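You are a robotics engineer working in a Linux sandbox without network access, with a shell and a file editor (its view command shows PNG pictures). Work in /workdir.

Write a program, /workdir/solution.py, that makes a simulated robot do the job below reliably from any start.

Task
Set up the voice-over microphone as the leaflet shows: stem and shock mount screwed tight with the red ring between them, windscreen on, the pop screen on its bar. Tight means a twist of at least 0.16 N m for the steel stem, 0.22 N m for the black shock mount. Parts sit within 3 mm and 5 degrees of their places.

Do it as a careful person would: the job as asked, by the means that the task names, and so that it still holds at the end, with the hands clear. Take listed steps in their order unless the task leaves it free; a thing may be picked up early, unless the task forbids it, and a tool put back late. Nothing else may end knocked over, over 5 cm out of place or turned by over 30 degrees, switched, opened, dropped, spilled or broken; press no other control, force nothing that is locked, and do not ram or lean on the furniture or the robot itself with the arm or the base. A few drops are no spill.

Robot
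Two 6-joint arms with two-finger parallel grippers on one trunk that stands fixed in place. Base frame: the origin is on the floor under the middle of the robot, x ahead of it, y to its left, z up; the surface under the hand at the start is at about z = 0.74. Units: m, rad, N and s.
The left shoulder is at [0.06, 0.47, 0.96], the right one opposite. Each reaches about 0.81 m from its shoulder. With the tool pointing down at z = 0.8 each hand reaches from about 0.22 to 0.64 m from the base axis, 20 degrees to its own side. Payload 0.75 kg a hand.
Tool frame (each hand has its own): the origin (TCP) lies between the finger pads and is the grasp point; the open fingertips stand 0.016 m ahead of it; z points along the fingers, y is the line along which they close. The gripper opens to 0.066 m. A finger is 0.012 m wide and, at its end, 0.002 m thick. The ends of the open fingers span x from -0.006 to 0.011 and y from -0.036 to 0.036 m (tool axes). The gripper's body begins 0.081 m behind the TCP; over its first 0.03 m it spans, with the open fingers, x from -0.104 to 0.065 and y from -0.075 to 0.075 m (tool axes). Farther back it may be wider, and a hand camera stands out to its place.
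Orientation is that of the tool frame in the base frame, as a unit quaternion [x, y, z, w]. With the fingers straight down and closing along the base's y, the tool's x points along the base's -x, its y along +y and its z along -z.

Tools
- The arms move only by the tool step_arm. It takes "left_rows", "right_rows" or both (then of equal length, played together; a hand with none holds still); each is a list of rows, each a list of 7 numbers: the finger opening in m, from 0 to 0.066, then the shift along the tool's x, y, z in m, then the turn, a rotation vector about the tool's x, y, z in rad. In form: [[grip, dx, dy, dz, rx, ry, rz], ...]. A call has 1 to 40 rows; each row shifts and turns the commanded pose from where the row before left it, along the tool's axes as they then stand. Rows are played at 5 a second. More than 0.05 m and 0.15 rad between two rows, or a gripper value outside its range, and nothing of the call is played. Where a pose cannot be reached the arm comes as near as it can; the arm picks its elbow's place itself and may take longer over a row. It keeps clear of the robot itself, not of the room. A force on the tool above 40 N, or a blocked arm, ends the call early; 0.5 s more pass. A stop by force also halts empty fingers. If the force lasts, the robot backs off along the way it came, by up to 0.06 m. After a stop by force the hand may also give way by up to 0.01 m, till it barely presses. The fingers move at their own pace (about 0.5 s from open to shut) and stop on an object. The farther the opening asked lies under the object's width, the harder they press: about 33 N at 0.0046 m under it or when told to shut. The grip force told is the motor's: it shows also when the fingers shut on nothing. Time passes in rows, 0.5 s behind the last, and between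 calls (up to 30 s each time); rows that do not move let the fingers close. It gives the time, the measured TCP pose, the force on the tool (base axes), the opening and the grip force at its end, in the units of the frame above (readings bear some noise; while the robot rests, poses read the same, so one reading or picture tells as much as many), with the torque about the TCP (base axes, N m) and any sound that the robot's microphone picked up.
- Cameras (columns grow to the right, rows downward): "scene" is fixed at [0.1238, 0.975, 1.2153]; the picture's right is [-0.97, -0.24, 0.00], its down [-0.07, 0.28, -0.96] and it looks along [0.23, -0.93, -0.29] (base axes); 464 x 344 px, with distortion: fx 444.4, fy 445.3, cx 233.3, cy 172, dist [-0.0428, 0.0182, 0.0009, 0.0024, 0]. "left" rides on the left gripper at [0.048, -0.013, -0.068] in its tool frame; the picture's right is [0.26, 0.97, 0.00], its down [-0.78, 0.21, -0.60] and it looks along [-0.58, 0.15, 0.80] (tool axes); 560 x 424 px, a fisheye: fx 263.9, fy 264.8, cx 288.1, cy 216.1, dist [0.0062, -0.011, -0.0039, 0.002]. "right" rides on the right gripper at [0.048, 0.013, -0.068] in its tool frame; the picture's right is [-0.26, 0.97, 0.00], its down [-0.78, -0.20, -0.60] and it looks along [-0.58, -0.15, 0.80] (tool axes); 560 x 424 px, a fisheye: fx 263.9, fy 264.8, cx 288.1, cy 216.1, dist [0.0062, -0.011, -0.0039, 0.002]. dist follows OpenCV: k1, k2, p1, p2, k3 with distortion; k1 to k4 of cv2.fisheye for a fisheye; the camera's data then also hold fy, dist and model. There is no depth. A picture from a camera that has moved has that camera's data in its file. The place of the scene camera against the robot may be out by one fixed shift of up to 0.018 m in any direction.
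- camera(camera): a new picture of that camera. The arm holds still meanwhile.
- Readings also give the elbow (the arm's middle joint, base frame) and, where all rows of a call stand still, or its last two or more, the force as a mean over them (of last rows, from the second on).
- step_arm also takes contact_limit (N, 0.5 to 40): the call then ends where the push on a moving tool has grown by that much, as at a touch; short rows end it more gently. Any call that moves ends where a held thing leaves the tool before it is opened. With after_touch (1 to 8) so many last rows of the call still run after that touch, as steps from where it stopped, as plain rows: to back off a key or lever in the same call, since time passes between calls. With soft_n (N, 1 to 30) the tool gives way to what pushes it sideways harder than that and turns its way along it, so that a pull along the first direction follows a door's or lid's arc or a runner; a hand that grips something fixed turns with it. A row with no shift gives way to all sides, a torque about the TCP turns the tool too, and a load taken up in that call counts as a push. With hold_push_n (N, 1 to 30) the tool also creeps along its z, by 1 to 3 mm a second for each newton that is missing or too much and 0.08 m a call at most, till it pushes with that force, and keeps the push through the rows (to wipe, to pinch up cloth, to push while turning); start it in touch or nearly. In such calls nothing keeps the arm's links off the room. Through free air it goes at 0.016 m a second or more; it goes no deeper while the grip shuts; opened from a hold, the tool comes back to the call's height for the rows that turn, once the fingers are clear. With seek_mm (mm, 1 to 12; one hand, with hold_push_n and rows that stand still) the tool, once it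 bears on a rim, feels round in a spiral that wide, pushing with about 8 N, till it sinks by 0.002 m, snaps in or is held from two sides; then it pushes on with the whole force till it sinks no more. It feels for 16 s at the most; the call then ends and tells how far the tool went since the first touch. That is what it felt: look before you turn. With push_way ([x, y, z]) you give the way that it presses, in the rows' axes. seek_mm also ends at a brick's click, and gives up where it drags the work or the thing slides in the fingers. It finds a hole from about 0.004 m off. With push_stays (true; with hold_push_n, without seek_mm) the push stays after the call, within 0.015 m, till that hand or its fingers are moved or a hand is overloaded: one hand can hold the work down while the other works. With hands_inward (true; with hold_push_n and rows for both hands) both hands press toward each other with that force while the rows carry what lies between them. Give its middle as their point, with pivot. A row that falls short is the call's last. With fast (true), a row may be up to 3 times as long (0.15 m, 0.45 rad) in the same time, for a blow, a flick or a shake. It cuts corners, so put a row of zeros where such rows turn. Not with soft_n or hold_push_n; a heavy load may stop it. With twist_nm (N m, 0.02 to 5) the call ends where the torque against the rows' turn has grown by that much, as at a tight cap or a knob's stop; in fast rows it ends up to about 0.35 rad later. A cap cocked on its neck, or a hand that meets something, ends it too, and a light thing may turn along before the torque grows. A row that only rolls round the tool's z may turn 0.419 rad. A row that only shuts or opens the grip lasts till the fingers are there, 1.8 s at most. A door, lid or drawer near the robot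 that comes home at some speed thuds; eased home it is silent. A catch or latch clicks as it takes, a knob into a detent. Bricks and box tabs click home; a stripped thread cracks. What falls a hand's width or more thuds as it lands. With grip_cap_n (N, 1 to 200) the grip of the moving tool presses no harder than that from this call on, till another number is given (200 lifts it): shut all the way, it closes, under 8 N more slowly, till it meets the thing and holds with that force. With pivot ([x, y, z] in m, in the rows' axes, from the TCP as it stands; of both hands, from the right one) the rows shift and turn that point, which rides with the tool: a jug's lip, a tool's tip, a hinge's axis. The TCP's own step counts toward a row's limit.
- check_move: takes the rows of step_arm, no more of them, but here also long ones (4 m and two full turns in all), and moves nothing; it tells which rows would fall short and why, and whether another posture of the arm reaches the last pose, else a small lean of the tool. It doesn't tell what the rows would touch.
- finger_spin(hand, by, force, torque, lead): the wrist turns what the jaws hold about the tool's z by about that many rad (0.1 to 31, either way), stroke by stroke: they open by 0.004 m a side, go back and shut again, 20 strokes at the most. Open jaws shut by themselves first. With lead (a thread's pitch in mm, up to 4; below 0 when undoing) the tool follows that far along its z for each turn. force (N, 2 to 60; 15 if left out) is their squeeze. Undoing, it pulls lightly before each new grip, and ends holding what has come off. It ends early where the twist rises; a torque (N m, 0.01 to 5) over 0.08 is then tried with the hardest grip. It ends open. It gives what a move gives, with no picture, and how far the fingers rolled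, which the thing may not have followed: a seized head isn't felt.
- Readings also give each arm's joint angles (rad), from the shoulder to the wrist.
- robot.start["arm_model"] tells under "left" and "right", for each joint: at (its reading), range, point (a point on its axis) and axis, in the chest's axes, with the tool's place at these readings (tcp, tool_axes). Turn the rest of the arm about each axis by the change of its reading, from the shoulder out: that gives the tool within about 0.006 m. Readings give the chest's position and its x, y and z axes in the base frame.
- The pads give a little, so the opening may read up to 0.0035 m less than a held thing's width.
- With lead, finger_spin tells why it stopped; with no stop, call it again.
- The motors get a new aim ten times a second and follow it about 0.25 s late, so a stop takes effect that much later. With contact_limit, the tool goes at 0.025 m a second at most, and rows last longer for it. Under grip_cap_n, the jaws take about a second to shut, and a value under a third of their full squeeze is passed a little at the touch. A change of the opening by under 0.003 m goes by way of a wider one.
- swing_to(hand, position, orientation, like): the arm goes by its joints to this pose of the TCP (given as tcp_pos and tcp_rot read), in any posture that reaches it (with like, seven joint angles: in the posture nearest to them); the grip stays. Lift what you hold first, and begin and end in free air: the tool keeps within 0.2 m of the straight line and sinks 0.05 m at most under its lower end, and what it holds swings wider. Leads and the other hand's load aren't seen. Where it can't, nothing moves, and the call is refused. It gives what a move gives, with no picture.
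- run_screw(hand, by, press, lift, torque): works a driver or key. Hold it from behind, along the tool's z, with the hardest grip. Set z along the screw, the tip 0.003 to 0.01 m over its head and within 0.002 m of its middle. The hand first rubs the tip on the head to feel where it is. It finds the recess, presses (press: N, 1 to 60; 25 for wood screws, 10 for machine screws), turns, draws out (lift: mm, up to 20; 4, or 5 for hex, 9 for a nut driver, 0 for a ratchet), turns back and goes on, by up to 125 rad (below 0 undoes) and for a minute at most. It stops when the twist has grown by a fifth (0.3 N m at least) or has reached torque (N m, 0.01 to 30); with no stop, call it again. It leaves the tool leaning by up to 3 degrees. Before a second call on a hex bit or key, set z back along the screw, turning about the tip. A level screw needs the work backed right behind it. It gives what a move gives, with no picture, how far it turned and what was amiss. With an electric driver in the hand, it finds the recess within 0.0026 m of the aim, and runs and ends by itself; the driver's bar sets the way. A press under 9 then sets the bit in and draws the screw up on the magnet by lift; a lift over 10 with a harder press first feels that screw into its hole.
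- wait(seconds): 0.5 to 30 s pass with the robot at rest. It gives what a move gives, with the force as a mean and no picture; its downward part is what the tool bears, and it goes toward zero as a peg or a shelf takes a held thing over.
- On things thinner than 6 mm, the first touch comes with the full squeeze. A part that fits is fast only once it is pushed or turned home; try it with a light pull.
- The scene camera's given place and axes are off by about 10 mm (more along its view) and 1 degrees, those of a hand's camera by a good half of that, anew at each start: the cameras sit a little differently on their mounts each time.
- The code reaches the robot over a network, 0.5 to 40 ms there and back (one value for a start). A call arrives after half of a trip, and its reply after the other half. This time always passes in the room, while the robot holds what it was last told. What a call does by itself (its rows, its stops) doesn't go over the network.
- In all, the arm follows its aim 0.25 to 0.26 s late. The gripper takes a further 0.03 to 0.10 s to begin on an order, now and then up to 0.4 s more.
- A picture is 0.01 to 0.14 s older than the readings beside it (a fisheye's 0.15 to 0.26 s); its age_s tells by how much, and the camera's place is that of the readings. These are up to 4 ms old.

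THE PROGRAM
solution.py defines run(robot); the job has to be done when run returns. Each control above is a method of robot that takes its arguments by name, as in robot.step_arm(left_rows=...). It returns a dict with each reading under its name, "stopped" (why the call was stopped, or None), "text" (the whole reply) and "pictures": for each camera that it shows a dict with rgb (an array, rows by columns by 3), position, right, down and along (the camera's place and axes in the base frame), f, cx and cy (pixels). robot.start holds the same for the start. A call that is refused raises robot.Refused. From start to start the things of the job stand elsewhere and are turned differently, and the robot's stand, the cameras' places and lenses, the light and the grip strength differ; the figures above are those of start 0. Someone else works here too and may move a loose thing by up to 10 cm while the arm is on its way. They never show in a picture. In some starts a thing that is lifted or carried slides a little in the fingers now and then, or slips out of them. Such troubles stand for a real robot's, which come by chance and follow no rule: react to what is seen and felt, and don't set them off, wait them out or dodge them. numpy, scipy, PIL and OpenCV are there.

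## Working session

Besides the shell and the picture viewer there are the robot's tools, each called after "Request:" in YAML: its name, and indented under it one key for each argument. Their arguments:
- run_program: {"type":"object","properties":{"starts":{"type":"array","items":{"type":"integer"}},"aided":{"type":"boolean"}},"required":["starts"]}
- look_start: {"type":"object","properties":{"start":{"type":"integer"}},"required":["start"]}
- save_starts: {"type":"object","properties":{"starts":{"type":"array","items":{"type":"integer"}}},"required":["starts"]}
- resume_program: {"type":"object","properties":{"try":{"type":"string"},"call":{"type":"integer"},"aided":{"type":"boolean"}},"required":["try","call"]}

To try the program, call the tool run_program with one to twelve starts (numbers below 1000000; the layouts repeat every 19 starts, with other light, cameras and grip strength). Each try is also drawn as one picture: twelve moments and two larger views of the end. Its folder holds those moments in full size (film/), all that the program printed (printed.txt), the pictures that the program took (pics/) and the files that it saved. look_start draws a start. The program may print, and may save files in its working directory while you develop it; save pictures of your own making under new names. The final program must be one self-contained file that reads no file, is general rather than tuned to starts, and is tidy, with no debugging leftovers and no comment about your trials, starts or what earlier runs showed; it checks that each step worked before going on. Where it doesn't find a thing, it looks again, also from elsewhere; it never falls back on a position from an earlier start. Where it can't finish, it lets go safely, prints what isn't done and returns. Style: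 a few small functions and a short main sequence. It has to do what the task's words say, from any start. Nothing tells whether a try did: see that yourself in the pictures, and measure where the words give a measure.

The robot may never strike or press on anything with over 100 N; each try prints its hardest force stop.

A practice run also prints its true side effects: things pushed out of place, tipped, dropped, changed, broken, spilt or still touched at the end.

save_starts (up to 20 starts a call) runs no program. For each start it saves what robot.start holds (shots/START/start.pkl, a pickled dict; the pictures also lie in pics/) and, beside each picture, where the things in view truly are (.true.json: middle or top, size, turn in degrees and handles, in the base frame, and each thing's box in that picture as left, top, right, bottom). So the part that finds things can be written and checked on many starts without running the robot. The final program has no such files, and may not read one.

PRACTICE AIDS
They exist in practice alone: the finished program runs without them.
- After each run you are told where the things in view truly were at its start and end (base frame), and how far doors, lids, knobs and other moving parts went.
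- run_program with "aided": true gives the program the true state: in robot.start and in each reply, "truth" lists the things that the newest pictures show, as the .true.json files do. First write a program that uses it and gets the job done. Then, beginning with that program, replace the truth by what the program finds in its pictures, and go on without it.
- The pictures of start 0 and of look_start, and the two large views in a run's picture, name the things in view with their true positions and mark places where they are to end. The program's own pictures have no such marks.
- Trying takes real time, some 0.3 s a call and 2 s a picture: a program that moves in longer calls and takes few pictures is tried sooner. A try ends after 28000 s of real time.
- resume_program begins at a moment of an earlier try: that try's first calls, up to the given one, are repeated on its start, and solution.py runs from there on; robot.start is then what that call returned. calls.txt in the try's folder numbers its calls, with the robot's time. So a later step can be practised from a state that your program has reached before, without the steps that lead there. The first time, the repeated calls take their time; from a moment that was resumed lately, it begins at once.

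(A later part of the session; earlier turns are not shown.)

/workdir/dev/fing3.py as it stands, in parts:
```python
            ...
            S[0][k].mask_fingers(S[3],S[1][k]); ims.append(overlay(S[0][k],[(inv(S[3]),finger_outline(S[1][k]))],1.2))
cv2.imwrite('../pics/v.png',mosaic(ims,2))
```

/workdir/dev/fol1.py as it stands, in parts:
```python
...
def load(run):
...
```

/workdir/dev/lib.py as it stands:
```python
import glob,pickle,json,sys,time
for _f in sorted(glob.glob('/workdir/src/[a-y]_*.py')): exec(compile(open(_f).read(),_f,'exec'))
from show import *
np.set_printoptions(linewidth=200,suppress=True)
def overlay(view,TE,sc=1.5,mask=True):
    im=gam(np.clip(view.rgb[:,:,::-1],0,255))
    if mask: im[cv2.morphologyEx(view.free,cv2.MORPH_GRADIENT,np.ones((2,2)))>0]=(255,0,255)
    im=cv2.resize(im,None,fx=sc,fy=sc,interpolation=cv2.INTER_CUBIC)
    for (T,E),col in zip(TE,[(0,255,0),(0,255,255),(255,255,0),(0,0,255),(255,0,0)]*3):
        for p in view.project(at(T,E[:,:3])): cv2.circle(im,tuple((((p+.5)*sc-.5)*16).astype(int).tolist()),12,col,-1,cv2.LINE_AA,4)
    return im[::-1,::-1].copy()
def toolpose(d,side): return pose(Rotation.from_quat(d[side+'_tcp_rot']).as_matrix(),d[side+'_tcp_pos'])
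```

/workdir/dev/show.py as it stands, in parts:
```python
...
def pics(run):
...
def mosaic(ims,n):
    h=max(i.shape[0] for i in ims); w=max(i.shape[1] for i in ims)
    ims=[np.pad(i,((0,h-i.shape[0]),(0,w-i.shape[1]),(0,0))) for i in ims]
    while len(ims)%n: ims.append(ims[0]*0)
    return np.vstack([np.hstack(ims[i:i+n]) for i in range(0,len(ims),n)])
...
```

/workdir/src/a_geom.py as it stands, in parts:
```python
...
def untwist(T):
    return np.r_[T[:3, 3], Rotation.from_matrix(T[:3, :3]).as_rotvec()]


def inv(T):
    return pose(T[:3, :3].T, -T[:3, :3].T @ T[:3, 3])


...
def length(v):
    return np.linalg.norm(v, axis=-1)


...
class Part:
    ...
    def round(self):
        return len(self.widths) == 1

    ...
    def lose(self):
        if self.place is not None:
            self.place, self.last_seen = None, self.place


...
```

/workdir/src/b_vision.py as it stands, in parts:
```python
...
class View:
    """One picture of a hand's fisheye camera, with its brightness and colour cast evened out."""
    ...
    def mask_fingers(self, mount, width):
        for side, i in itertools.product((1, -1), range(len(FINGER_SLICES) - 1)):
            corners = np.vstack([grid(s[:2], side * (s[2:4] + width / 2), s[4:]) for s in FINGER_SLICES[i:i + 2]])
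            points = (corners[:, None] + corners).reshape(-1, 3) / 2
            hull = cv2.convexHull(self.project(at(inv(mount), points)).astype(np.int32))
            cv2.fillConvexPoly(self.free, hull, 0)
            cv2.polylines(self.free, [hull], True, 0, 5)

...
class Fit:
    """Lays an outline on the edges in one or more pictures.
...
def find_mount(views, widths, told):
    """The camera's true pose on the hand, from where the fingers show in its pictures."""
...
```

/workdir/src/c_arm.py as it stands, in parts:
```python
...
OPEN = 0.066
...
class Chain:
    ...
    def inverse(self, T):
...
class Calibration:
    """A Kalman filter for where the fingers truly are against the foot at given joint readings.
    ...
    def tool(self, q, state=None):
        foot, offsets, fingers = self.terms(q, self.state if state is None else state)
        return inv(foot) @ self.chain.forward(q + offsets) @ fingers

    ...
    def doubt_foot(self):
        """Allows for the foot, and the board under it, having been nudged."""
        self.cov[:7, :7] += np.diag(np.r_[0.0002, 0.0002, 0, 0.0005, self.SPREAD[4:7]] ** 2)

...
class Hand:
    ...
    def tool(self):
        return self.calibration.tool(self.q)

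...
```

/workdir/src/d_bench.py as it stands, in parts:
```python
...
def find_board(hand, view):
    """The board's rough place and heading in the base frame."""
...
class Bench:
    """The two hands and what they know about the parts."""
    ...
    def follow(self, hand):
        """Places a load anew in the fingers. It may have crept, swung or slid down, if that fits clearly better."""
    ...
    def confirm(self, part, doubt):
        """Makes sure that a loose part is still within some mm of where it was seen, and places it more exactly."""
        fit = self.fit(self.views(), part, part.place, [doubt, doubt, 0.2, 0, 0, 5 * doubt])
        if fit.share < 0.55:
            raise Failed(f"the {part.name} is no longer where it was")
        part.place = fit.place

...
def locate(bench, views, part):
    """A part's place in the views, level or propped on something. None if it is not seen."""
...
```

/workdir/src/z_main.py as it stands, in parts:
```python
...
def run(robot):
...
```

View /workdir/pics/a.png

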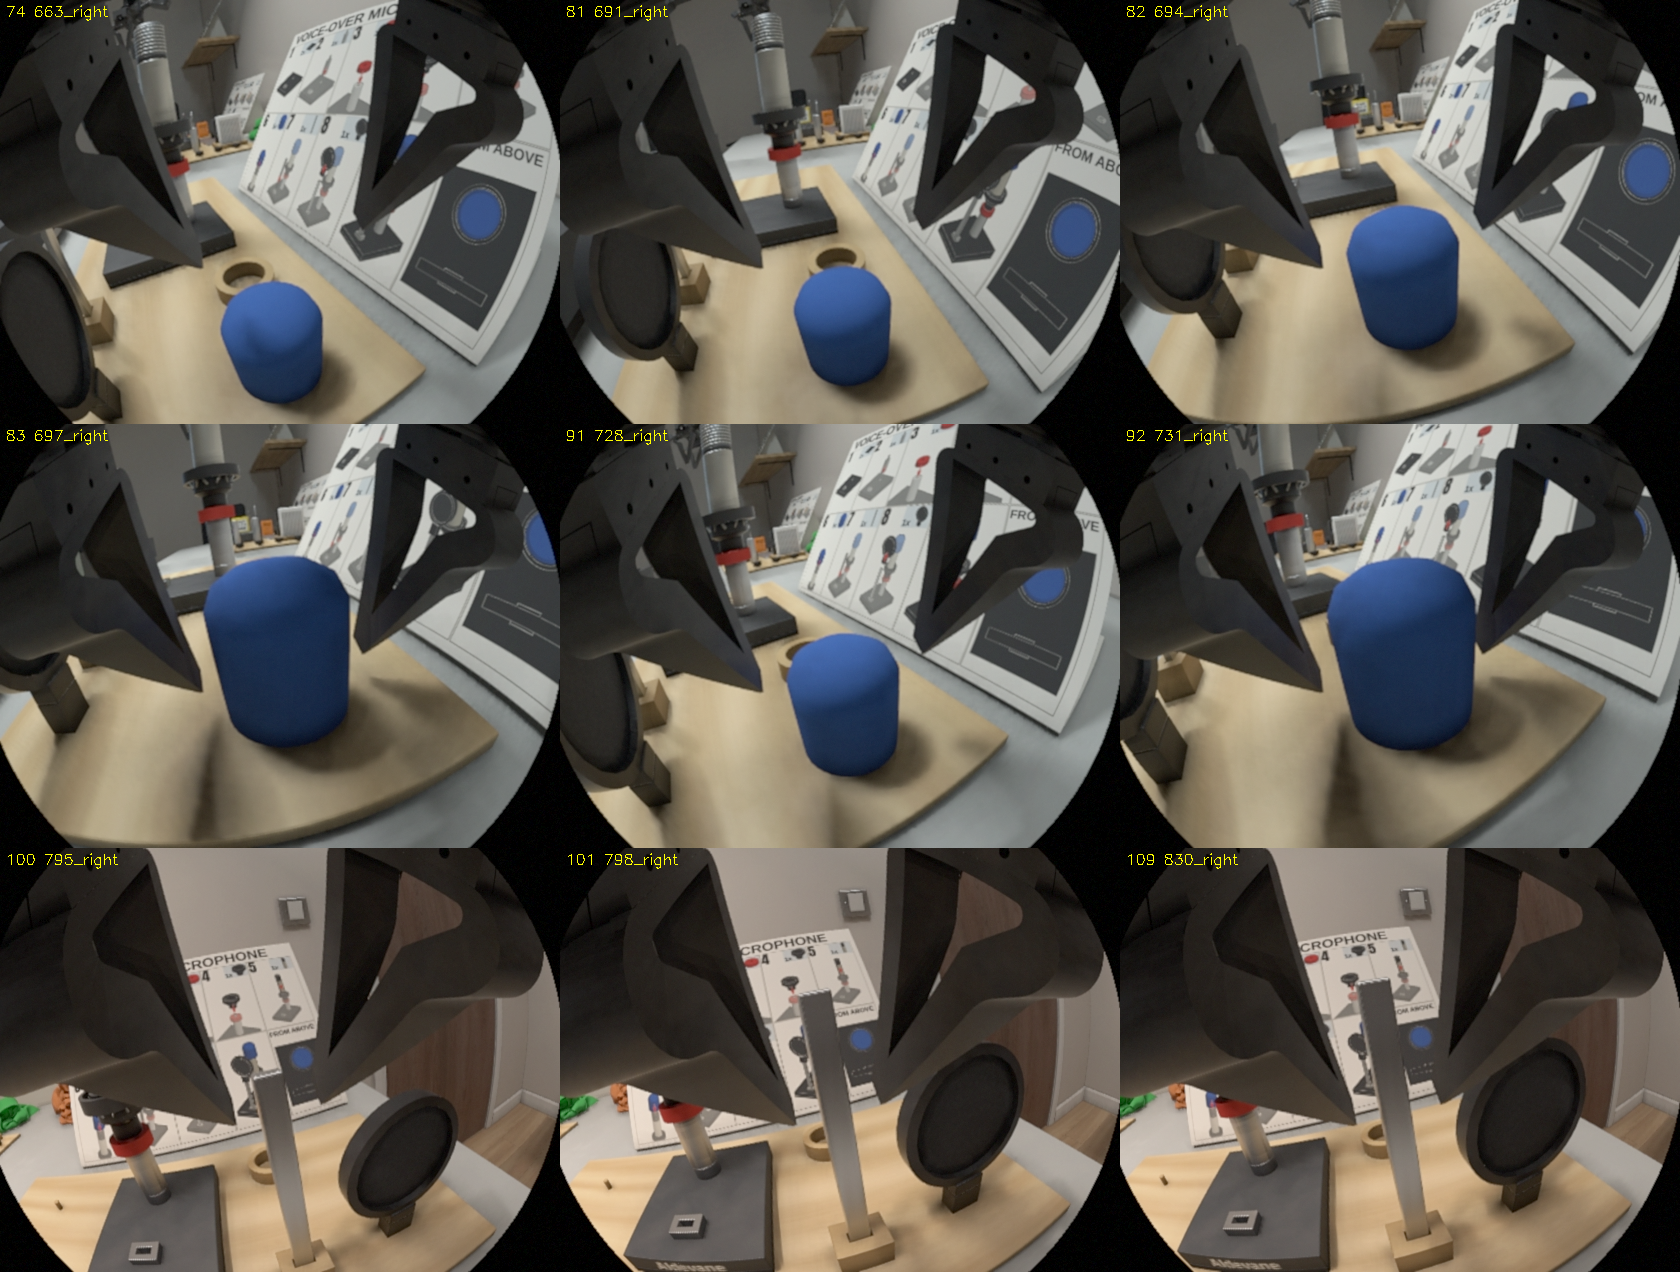

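View /workdir/pics/v.png

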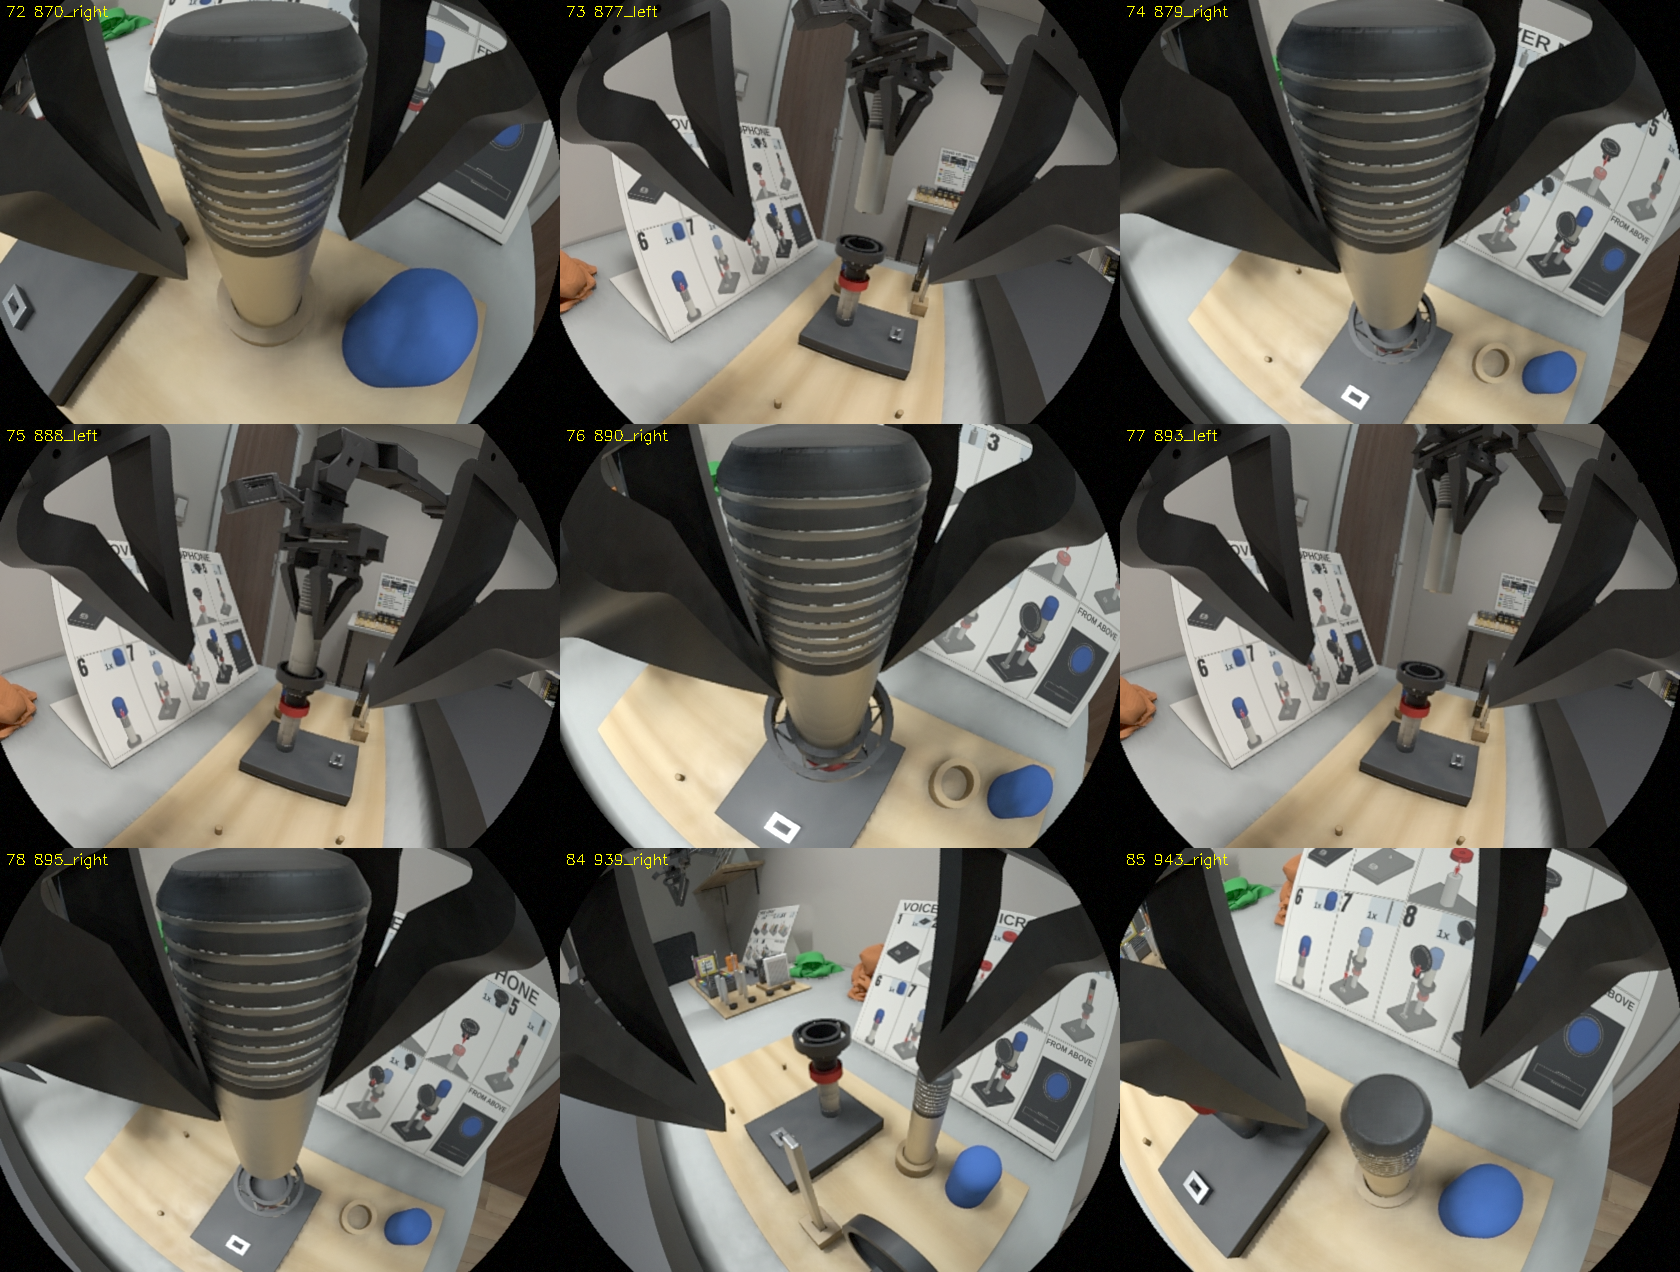

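```bash
cd /workdir/dev; cat ../runs/039_start426/pics/888_left.json; echo; cat > rep2.py <<'E'
from lib import *
import lib
lib.dbg=lambda *a: None; lib.mm=mm=lambda T: np.r_[(T[:3,3]*1e3).round(1),np.degrees(untwist(T)[3:]).round(1)]
lib.case=lambda *a: None; lib.truth=lambda *a: None
FITS=[]; VERB=[False]
_f0=Fit.__init__
def _f(self,sights,spread):
    _f0(self,sights,spread)
    if VERB[0]:
        tag=sys._getframe(1).f_code.co_name
        FITS.append([(v,g@self.change,e(inv(g@self.change)[:3,3])) for v,e,g in sights])
        print(f'   #{len(FITS)-1} {tag} share {self.share:.2f} n {self.count} m {self.merit:.2f} |u| {length(self.u):.1f}',(spread@self.u*1e3).round(1))
Fit.__init__=_f
class Replay:
    def __init__(s,run):
        s.P=pics(run); r=type('R',(),{})(); r.start=pickle.load(open(f"../shots/{run.split('_')[1]}/start.pkl",'rb'))
        s.B=B=Bench(r); s.H={h.side:h for h in B.hands}; s.cur={}
        for h in B.hands:
            h.told=h.mount; h.picture=lambda h=h: View(s.P[s.cur[h.side]][2]); s.park(h.side)
        for i in (0,3):
            h=s.put(i+1,OPEN); views=[View(s.P[i][2]),View(s.P[i+1][2])]
            h.mount=find_mount(views,[.045,OPEN],h.told); views[1].mask_fingers(h.mount,OPEN)
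            h.calibration=Calibration(h.chain,*find_board(h,views[1])); s.put(i+2,OPEN); assert B.look(h).sure; s.park(h.side)
        s.survey(6)
    def park(s,side): s.H[side].reading=s.H[side].rest
    def put(s,i,w):
        h=s.H[s.P[i][1]]; s.cur[h.side]=i; h.width=w; h.reading=View(s.P[i][2]).told@inv(h.told); h.q=h.chain.inverse(h.reading)
        if h.load: h.load.place=h.tool@h.hold
        return h
    def look(s,i,w):
        for side in s.H: s.park(side)
        return s.B.look(s.put(i,w))
    def survey(s,i0):
        views=[s.look(i,OPEN) for i in range(i0,i0+6)]
        for p in s.B.parts[::-1]:
            if not p.seated: p.lose(); p.place=locate(s.B,views,p)
    def seat(s,n):
        for p in s.B.parts[:n]: p.place,p.seated=p.seat,True
        for _ in range(20): s.B.doubt_foot()
def draw(idx,n=2,sc=1.5):
    cv2.imwrite('/workdir/pics/v.png',mosaic([overlay(FITS[g[0]][k][0],[FITS[i][k][1:] for i in g],sc) for g in idx for k in range(len(FITS[g[0]]))],n))
E
echo ok
```

```text
{"position": [0.3423, 0.2079, 0.9941], "right": [0.9101, 0.3789, -0.1677], "down": [0.2317, -0.1302, 0.964], "along": [0.3435, -0.9162, -0.2064], "f": 263.9, "cx": 288.1, "cy": 216.1, "fy": 264.8, "dist": [0.0062, -0.011, -0.0039, 0.002], "model": "fisheye", "age_s": 0.177}
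ok
```

Request:
save_starts:
  starts: [426,434,438,419]

```text
shots/426: start.pkl, pics/000_scene.true.json, pics/000_right.true.json, pics/000_left.true.json
shots/434: start.pkl, pics/000_scene.true.json, pics/000_right.true.json, pics/000_left.true.json
shots/438: start.pkl, pics/000_scene.true.json, pics/000_right.true.json, pics/000_left.true.json
shots/419: start.pkl, pics/000_scene.true.json, pics/000_right.true.json, pics/000_left.true.json
```

```bash
cd /workdir/dev; cat > rep2a.py <<'E'
from rep2 import *
R=Replay('39_426'); B=R.B; R.seat(3); mic=B.parts[3]; r=R.H['right']
for i in (67,68,69): R.look(i,OPEN); B.doubt_foot()
VERB[0]=True
for i,d in ((70,4),(71,1),(72,1)):
    R.put(i,.052); print(i); B.confirm(mic,d); print(mm(mic.place))
r.load,r.hold=mic,inv(r.tool)@mic.place
for i in (73,75):
    R.put(i,OPEN); R.put(i+1,.030); print(i,mm(mic.place)); B.follow(r); print('->',mm(mic.place))
E
OMP_NUM_THREADS=1 python rep2a.py
```

```text
70
   #0 correct share 0.99 n 276 m 1.59 |u| 0.7 [-0.1  0.5 -0.  -0.6  0.2 -1.2]
   #1 correct share 0.94 n 87 m 1.04 |u| 0.8 [-0.1  0.1 -0.1  1.2  0.5  0.1]
   #2 fit share 0.99 n 113 m 1.13 |u| 0.5 [-0.2 -0.5  0.1  0.   0.  -0.2]
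[  60.4 -115.7    0.1    0.     0.    -0.1]
71
   #3 correct share 0.99 n 213 m 1.53 |u| 0.5 [-0.2 -0.   0.1 -0.6  0.2 -0.1]
   #4 correct share 0.93 n 81 m 1.02 |u| 0.9 [-0.  -0.  -0.1  1.   0.5  0.4]
   #5 fit share 0.96 n 113 m 1.09 |u| 1.2 [ 0.2  0.   0.2  0.   0.  -0. ]
[  60.6 -115.7    0.3    0.     0.    -0.1]
72
   #6 correct share 0.88 n 104 m 1.21 |u| 0.6 [-0.3  0.   0.2  0.   0.2 -0. ]
   #7 correct share 0.83 n 64 m 0.84 |u| 0.8 [-0.  -0.  -0.1  0.9  0.3  0.1]
   #8 correct share 0.84 n 63 m 0.91 |u| 0.7 [-0.3 -0.3 -0.1  4.3 -2.1  2.4]
   #9 correct share 0.86 n 64 m 0.94 |u| 0.3 [-0.5 -0.4  0.3  6.  -1.7  3.7]
   #10 fit share 0.91 n 91 m 1.01 |u| 1.6 [-0.4  0.1  0.3  0.   0.   0. ]
[  60.2 -115.6    0.6    0.     0.    -0.1]
73 [ 29.2   2.3 174.8   0.1   0.3  -0. ]
   #11 correct share 0.94 n 624 m 1.42 |u| 0.5 [ 0.2  0.5  0.2  0.7 -1.5 -4.5]
   #12 correct share 0.98 n 213 m 1.44 |u| 0.6 [-0.3 -0.5  0.  -0.9 -0.   0.5]
   #13 correct share 0.99 n 311 m 1.48 |u| 1.1 [ 0.4 -0.4  0.5 -1.5  0.3 -0.5]
   #14 correct share 0.98 n 170 m 1.37 |u| 1.1 [ 0.1  0.  -0.4 -0.1  0.  -0.3]
   #15 fit share 0.97 n 108 m 1.19 |u| 1.7 [ -0.4  -0.9  -1.2   0.  -10.3   0.1]
   #16 fit share 0.97 n 108 m 1.19 |u| 1.0 [ -0.4  -0.9  -1.2  -0.1 -10.9   0.3]
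   #17 fit share 0.97 n 108 m 1.19 |u| 0.9 [ -0.3  -0.9  -1.2  -0.3 -10.8   0.3]
   #18 fit share 0.55 n 129 m 0.70 |u| 1.7 [ -0.5  -0.9  -1.1  -0.9 -10.2   0.2]
   #19 fit share 0.97 n 108 m 1.17 |u| 2.9 [ -0.3  -0.9  -8.2   0.  -10.6   0.1]
   #20 fit share 0.97 n 108 m 1.19 |u| 1.3 [ -0.3  -0.9  -8.2  -0.2 -10.7   0.3]
   #21 fit share 0.51 n 138 m 0.65 |u| 1.8 [ -0.5  -0.8   1.3  -0.9 -10.2   0.2]
   #22 fit share 0.52 n 140 m 0.67 |u| 1.3 [ -0.5  -0.8   3.   -0.7 -11.    0.3]
   #23 fit share 0.97 n 108 m 1.18 |u| 2.1 [ -0.2  -0.8 -15.2   0.1 -10.8   0.2]
   #24 fit share 0.50 n 143 m 0.66 |u| 1.5 [-0.6 -0.9 -0.8 -3.3 -6.5  0.2]
   #25 fit share 0.58 n 149 m 0.76 |u| 1.6 [-0.6 -0.9  3.7 -3.6 -9.7  0.4]
   #26 fit share 0.57 n 168 m 0.73 |u| 1.3 [ -0.6  -0.9   7.9  -4.3 -10.    0.4]
   #27 fit share 0.57 n 164 m 0.73 |u| 1.4 [ -0.4  -0.8   0.7  -1.7 -11.4   0.2]
   #28 fit share 0.62 n 152 m 0.80 |u| 1.1 [ -0.4  -0.8  -2.   -2.5 -12.1   0.4]
   #29 fit share 0.55 n 201 m 0.77 |u| 1.6 [-0.6 -0.8 11.1 -4.4 -8.7  0.4]
   #30 fit share 0.49 n 195 m 0.65 |u| 1.2 [-0.5 -0.8  0.2 -3.7 -8.4  0.2]
   #31 fit share 0.56 n 201 m 0.77 |u| 1.6 [-0.5 -0.8  4.  -4.2 -8.3  0.4]
   #32 fit share 0.56 n 201 m 0.78 |u| 1.0 [-0.5 -0.8  4.1 -4.7 -8.2  0.4]
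   #33 fit share 0.61 n 164 m 0.80 |u| 1.4 [-0.4 -0.8  0.8 -3.5 -9.8  0.2]
   #34 fit share 0.60 n 167 m 0.81 |u| 1.0 [ -0.4  -0.7   1.8  -2.5 -11.9   0.3]
   #35 fit share 0.63 n 182 m 0.85 |u| 1.5 [-0.5 -0.7 10.3 -4.2 -9.4  0.3]
   #36 fit share 0.61 n 166 m 0.82 |u| 1.1 [-0.4 -0.7 -0.1 -3.5 -9.   0.2]
   #37 fit share 0.66 n 174 m 0.87 |u| 1.3 [ -0.4  -0.7   3.2  -2.6 -10.7   0.2]
   #38 fit share 0.65 n 174 m 0.87 |u| 0.8 [ -0.4  -0.7   3.3  -3.3 -10.    0.3]
   #39 fit share 0.65 n 177 m 0.86 |u| 1.0 [-0.4 -0.6 -0.2 -2.9 -8.8  0.1]
   #40 fit share 0.63 n 184 m 0.84 |u| 1.8 [ -0.4  -0.6   5.   -2.3 -10.8   0.2]
   #41 fit share 0.65 n 185 m 0.86 |u| 0.9 [-0.4 -0.7  5.2 -4.7 -7.9  0.2]
   #42 fit share 0.64 n 180 m 0.85 |u| 1.1 [-0.4 -0.6 -0.4 -4.  -7.6  0.2]
   #43 fit share 0.66 n 177 m 0.87 |u| 0.9 [-0.3 -0.6 -1.8 -3.3 -9.2  0.2]
   #44 fit share 0.65 n 177 m 0.86 |u| 0.7 [-0.3 -0.6 -1.9 -4.1 -8.9  0.2]
-> [ 29.7   2.8 175.8   0.6  -0.1   0. ]
75 [ 31.4   1.7 112.9   0.7  -0.6   0. ]
   #45 correct share 0.94 n 534 m 1.42 |u| 1.4 [ 0.2  0.3 -0.2  0.7 -0.1  0.4]
   #46 correct share 0.97 n 211 m 1.41 |u| 0.2 [-0.   0.  -0.  -0.3  0.   0. ]
   #47 correct share 0.95 n 286 m 1.38 |u| 0.9 [ 0.2  0.2  0.3 -0.8  0.6 -0.4]
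   #48 correct share 0.96 n 149 m 1.34 |u| 0.6 [-0.  -0.  -0.1 -0.1  0.2 -0. ]
   #49 fit share 0.98 n 44 m 0.90 |u| 0.6 [-0.1 -0.1 -0.3  0.9  7.1 -0. ]
   #50 fit share 0.98 n 44 m 0.91 |u| 0.2 [-0.  -0.1 -0.3  1.5  8.1 -0. ]
   #51 fit share 0.91 n 44 m 0.86 |u| 0.1 [-0.  -0.1 -0.2  3.   9.7 -0. ]
   #52 fit share 0.71 n 68 m 0.72 |u| 1.3 [-0.1 -0.2 -1.3 -0.5  3.  -0. ]
   #53 fit share 0.85 n 68 m 0.86 |u| 1.5 [-1.8 -0.4 -1.1 -7.7 70.8  0.3]
   #54 fit share 0.84 n 50 m 0.82 |u| 0.9 [-0.3 -0.2 -6.6  4.9 12.5  0.1]
   #55 fit share 0.49 n 90 m 0.53 |u| 1.2 [ -0.1  -0.    0.9  -2.6 -12.5   0. ]
   #56 fit share 0.60 n 92 m 0.67 |u| 1.0 [ -0.   -0.    2.7  -4.  -17.9  -0.1]
   #57 fit share 0.64 n 99 m 0.71 |u| 1.1 [  0.3   0.2   8.2  13.3 -11.2  -0.2]
   #58 fit share 0.58 n 66 m 0.58 |u| 1.4 [-0.4 -0.2 -1.3 -0.2  0.9  0. ]
   #59 fit share 0.67 n 63 m 0.67 |u| 1.5 [  0.   -0.1  -4.3  -2.6 -18.8   0. ]
   #60 fit share 0.65 n 63 m 0.68 |u| 0.6 [  0.1  -0.1  -4.3  -4.1 -20.6  -0. ]
   #61 fit share 0.61 n 84 m 0.65 |u| 0.4 [-0.3 -0.1  0.1 -1.2  1.3  0. ]
   #62 fit share 0.59 n 82 m 0.64 |u| 1.0 [-0.9 -0.4 -2.3 -4.2 15.4  0.2]
   #63 fit share 0.57 n 109 m 0.66 |u| 0.9 [ -0.8  -0.4   6.1 -11.   19.5   0.2]
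   #64 fit share 0.53 n 104 m 0.62 |u| 0.6 [-0.5 -0.1  0.2  0.5 -2.5  0. ]
   #65 fit share 0.59 n 107 m 0.68 |u| 0.6 [-0.5 -0.1  1.7 -1.5 -5.9  0.1]
   #66 fit share 0.63 n 118 m 0.74 |u| 0.9 [-0.6 -0.1  7.4 -2.5  4.4  0. ]
   #67 fit share 0.56 n 138 m 0.67 |u| 0.7 [-0.4 -0.   0.1  1.9 -8.   0. ]
   #68 fit share 0.54 n 139 m 0.67 |u| 0.6 [ -0.4  -0.1   0.1  -5.2 -23.6  -0.1]
   #69 fit share 0.61 n 123 m 0.77 |u| 1.4 [ -1.6  -0.7  -7.5 -17.8  39.8   0.3]
   #70 fit share 0.58 n 147 m 0.70 |u| 0.8 [-0.5  0.  -0.   3.4 -7.7  0. ]
   #71 fit share 0.65 n 152 m 0.78 |u| 1.0 [ -0.5  -0.    2.8   3.3 -11.6   0.1]
   #72 fit share 0.69 n 153 m 0.84 |u| 1.1 [ -1.5  -0.6   3.  -24.4  45.8   0.4]
   #73 fit share 0.68 n 157 m 0.81 |u| 1.4 [ -0.5   0.   -0.6  -1.7 -16.7  -0. ]
   #74 fit share 0.65 n 157 m 0.80 |u| 0.7 [ -0.5   0.   -1.4  -4.3 -21.6  -0.2]
   #75 fit share 0.70 n 177 m 0.88 |u| 1.5 [-1.8  0.3 11.4  4.1 16.3 -0.1]
   #76 fit share 0.64 n 165 m 0.76 |u| 0.8 [-0.6  0.  -0.1  2.7 -6.9  0. ]
   #77 fit share 0.76 n 172 m 0.93 |u| 1.7 [ -0.5   0.    5.   -3.4 -24.2  -0.1]
   #78 fit share 0.72 n 174 m 0.90 |u| 0.7 [ -0.4  -0.    5.2  -5.8 -26.7   0. ]
-> [ 31.    1.  113.1   0.4  -0.4   0. ]
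```

```bash
cd /workdir/dev; cat > rep2b.py <<'E'
from rep2 import *
R=Replay('39_438'); B=R.B; R.seat(4); w=B.parts[4]; r=R.H['right']
for _ in range(4): R.seat(4); R.survey(75)
VERB[0]=True
for i,d in ((81,4),(82,1),(83,1)):
    R.put(i,OPEN); print(i)
    try: B.confirm(w,d); print(mm(w.place))
    except Failed as e: print(e)
n=len(FITS); draw([list(range(n-4,n))],1,2)
VERB[0]=False
R=Replay('39_434'); B=R.B; R.seat(5); w=B.parts[5]; r=R.H['right']
R.look(99,OPEN)
VERB[0]=True
for i,d in ((100,4),(101,1)):
    R.put(i,.029); print(i)
    try: B.confirm(w,d); print(mm(w.place))
    except Failed as e: print(e)
import shutil; shutil.copy('../pics/v.png','../pics/a.png')
n=len(FITS); draw([list(range(n-3,n))],1,2)
cv2.imwrite('/workdir/pics/v.png',np.hstack([cv2.imread('/workdir/pics/a.png'),cv2.imread('/workdir/pics/v.png')]))
E
OMP_NUM_THREADS=1 python rep2b.py
```

```text
81
   #0 correct share 0.88 n 374 m 1.24 |u| 1.2 [-0.2  0.9  0.7 -0.3  0.6 -0.2]
   #1 correct share 0.88 n 211 m 1.24 |u| 1.4 [-0.  -0.6  0.1  0.1  0.  -1.3]
   #2 fit share 1.00 n 111 m 1.33 |u| 0.2 [0.1 0.1 0.  0.  0.  0.3]
[  37.6 -202.     0.     0.     0.     0.2]
82
   #3 correct share 0.89 n 352 m 1.19 |u| 0.8 [-0.1  0.1  0.3  0.1  1.1  0. ]
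   #4 correct share 0.87 n 174 m 1.22 |u| 0.3 [ 0.  -0.1  0.   0.3 -0.1  0. ]
   #5 fit share 0.91 n 111 m 1.15 |u| 0.7 [-0.1  0.1 -0.1  0.   0.   0.1]
[  37.6 -201.9   -0.1    0.     0.     0.2]
83
   #6 correct share 0.87 n 263 m 1.13 |u| 0.8 [ 0.2 -0.1  0.4  0.7 -0.3 -0.3]
   #7 correct share 0.54 n 112 m 0.67 |u| 0.7 [-0.1  0.1 -0.   0.8  0.4  0. ]
   #8 correct share 0.55 n 111 m 0.70 |u| 0.3 [-0.3  0.1 -0.   1.   0.6  1.3]
   #9 correct share 0.88 n 75 m 1.02 |u| 2.0 [ 25.8  -1.2  -2.1 -18.7 -33.6 -12.1]
   #10 fit share 0.09 n 94 m 0.08 |u| 0.2 [ 0.1 -0.2 -0.   0.   0.  -0. ]
the windscreen is no longer where it was
100
   #11 correct share 0.97 n 354 m 1.48 |u| 1.4 [  0.7  -0.2   0.7  -2.9  -0.8 -12.7]
   #12 correct share 0.99 n 121 m 1.33 |u| 0.7 [ 0.  -0.  -0.  -0.  -0.4  2.4]
   #13 fit share 0.80 n 79 m 0.83 |u| 0.4 [-1.4 -0.2 -0.   0.   0.   0.2]
[ -70.9 -109.5    1.2    0.6   -0.1   -0.2]
101
   #14 correct share 0.96 n 327 m 1.46 |u| 0.9 [-0.3 -0.2  0.  -0.8 -0.5 -1. ]
   #15 correct share 1.00 n 133 m 1.35 |u| 0.4 [-0.  -0.1  0.  -0.1 -0.5  0.1]
   #16 fit share 0.82 n 80 m 0.84 |u| 1.7 [ 0.2 -0.3 -0.3  0.   0.  -0.3]
[ -70.6 -109.8    0.9    0.6   -0.1   -0.2]
```

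View /workdir/pics/v.png

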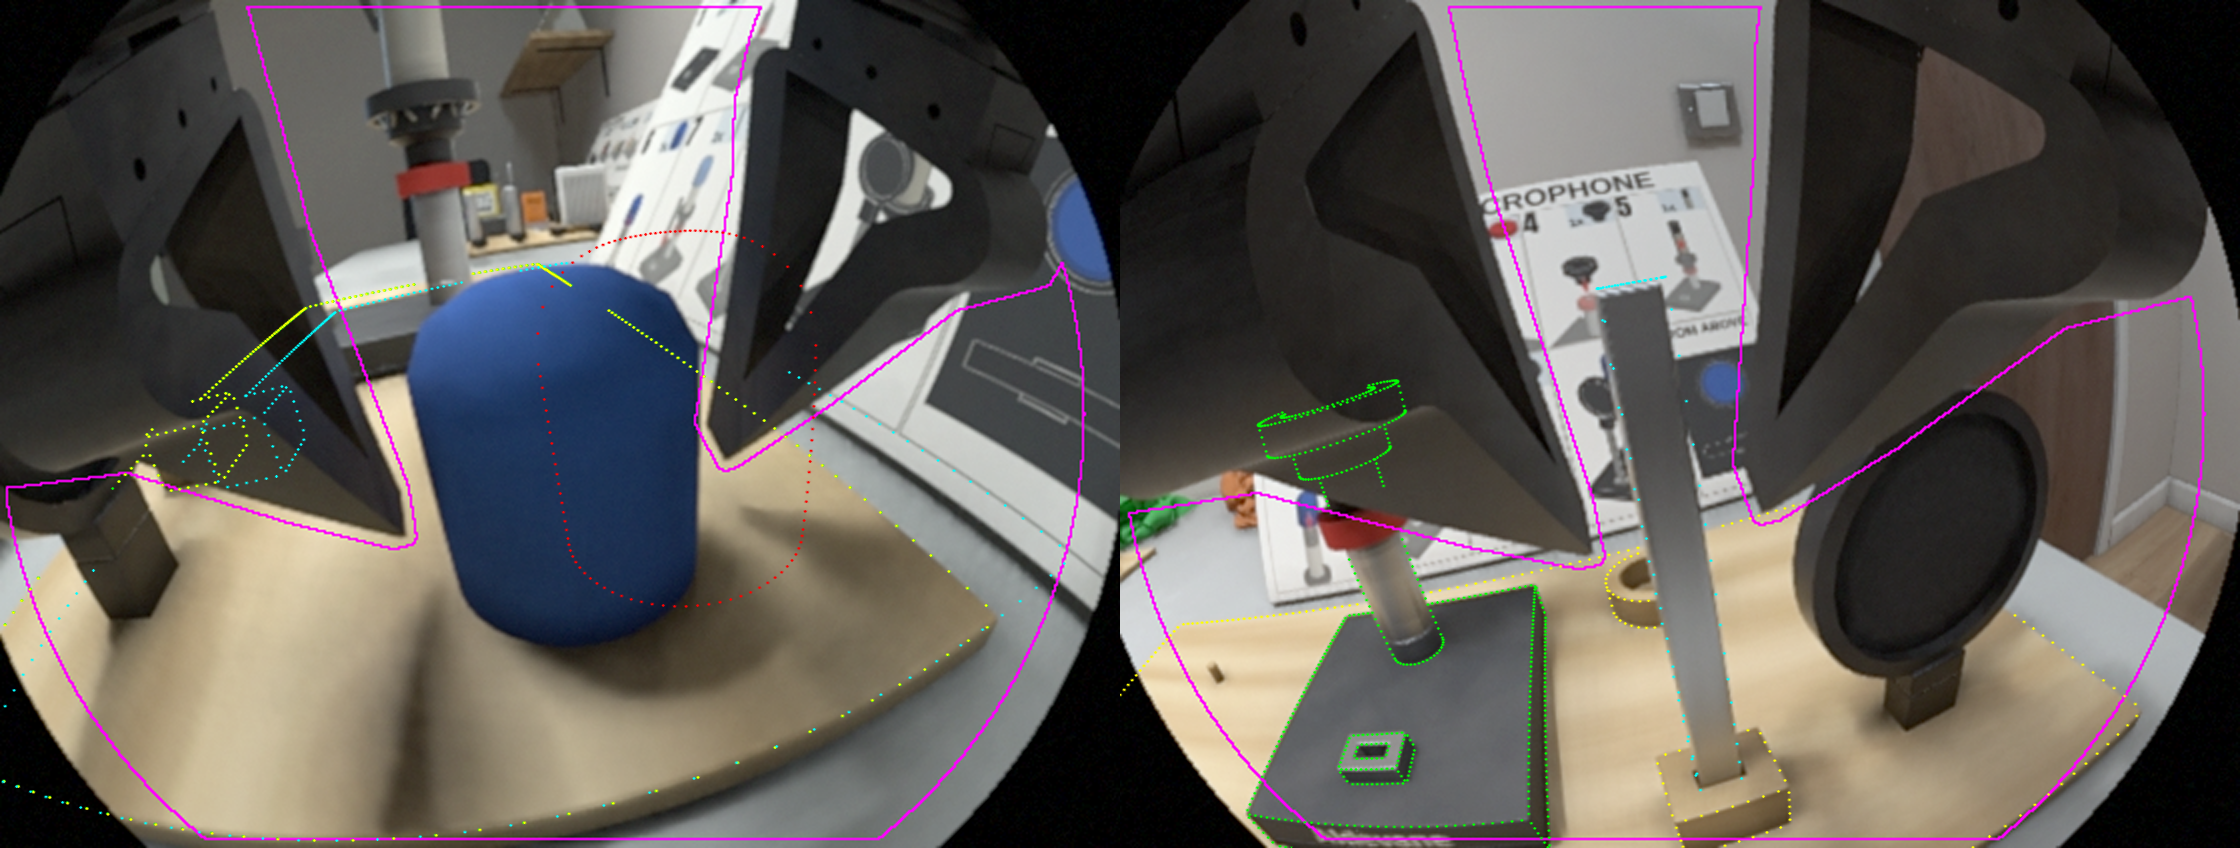

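```bash
cd /workdir/dev; cat fol4.py; echo ------; cat fol5.py; ls *.pkl
```

```text
from fol2 import *
N=[c for c in R if not c['run'].startswith('032') or c['name']=='stem']
M=lambda K:(lambda h:(h['share']*h['n']+(h['merit']-h['share'])*(h['n']+10))/(h['n']+K))
for K in (20,25,30,40):
  for m in (.04,.05,.06):
    f=seq(M(K),m); s=''
    for fake in (0,1):
        B=[(c,f(c)) for c in N if c['fake']==fake]
        acc=[(c,h) for c,h in B if h['share']>=.67]
        s+=f" | rej {len(B)-len(acc):2d} bad {sum(h['bad']>1 for c,h in acc):2d} vbad {sum(h['bad']>2 for c,h in acc):2d} mean {np.mean([min(h['bad'],2) for c,h in acc]):.3f}"
    print(K,m,s)
f=seq(M(25),.05)
for name in dict.fromkeys(c['name'] for c in N):
    C=[c for c in N if c['name']==name and not c['run'].startswith('032')]
    good=sorted(round(float(f(c)['share']),2) for c in C if f(c)['bad']<1 and not c['fake'])
    wrong=[]
    for c in C:
        H=[h for h in c['H'] if h['bad']>3]
        if H: wrong.append(f(dict(H=H))['share'])
    first=sorted(round(float(c['H'][0]['share']),2) for c in C if c['H'][0]['bad']<.5 and not c['fake'])
    print(name[:5],len(good),'low good',good[:7],'first',first[:5],'wrong pct',np.percentile(wrong,[10,50,90,100]).round(2) if wrong else '')
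------
from fol2 import *
N=[c for c in R if not c['run'].startswith('032')]
M=lambda h:(h['share']*h['n']+(h['merit']-h['share'])*(h['n']+10))/(h['n']+30)
def f(c):
    b=None
    for h in c['H']:
        if h['share']>.6 and (not b or M(h)>M(b)+.05): b=h
    return b
for c in N:
    h=f(c); w=rules['now'](c)
    if not c['fake'] and (not h or h['bad']>1): print(' ',c['run'],c['pic'],c['name'][:4],c['fake'],*[f"[{x['drop']*1e3:.0f}/{x['k']} s{x['share']:.2f} n{x['n']} m{M(x):.2f} e{x['e']:.1f} t{x['t']:.1f}]" if x else None for x in (h,w)])
# how close did a very wrong one come?
near=sorted(((max([M(x) for x in c['H'] if x['bad']>2.5 and x['share']>.6],default=0)-M(f(c)),c['run'],c['pic'],c['name'][:4]) for c in N if not c['fake'] and f(c) and f(c)['bad']<2),reverse=True)[:14]
print([(round(float(a),2),*b) for a,*b in near])
cases_22_206.pkl
cases_22_208.pkl
cases_22_214.pkl
cases_22_224.pkl
cases_22_233.pkl
cases_22_236.pkl
fol1.pkl
hold2.pkl
hold4.pkl
survey.pkl
survey2.pkl
```

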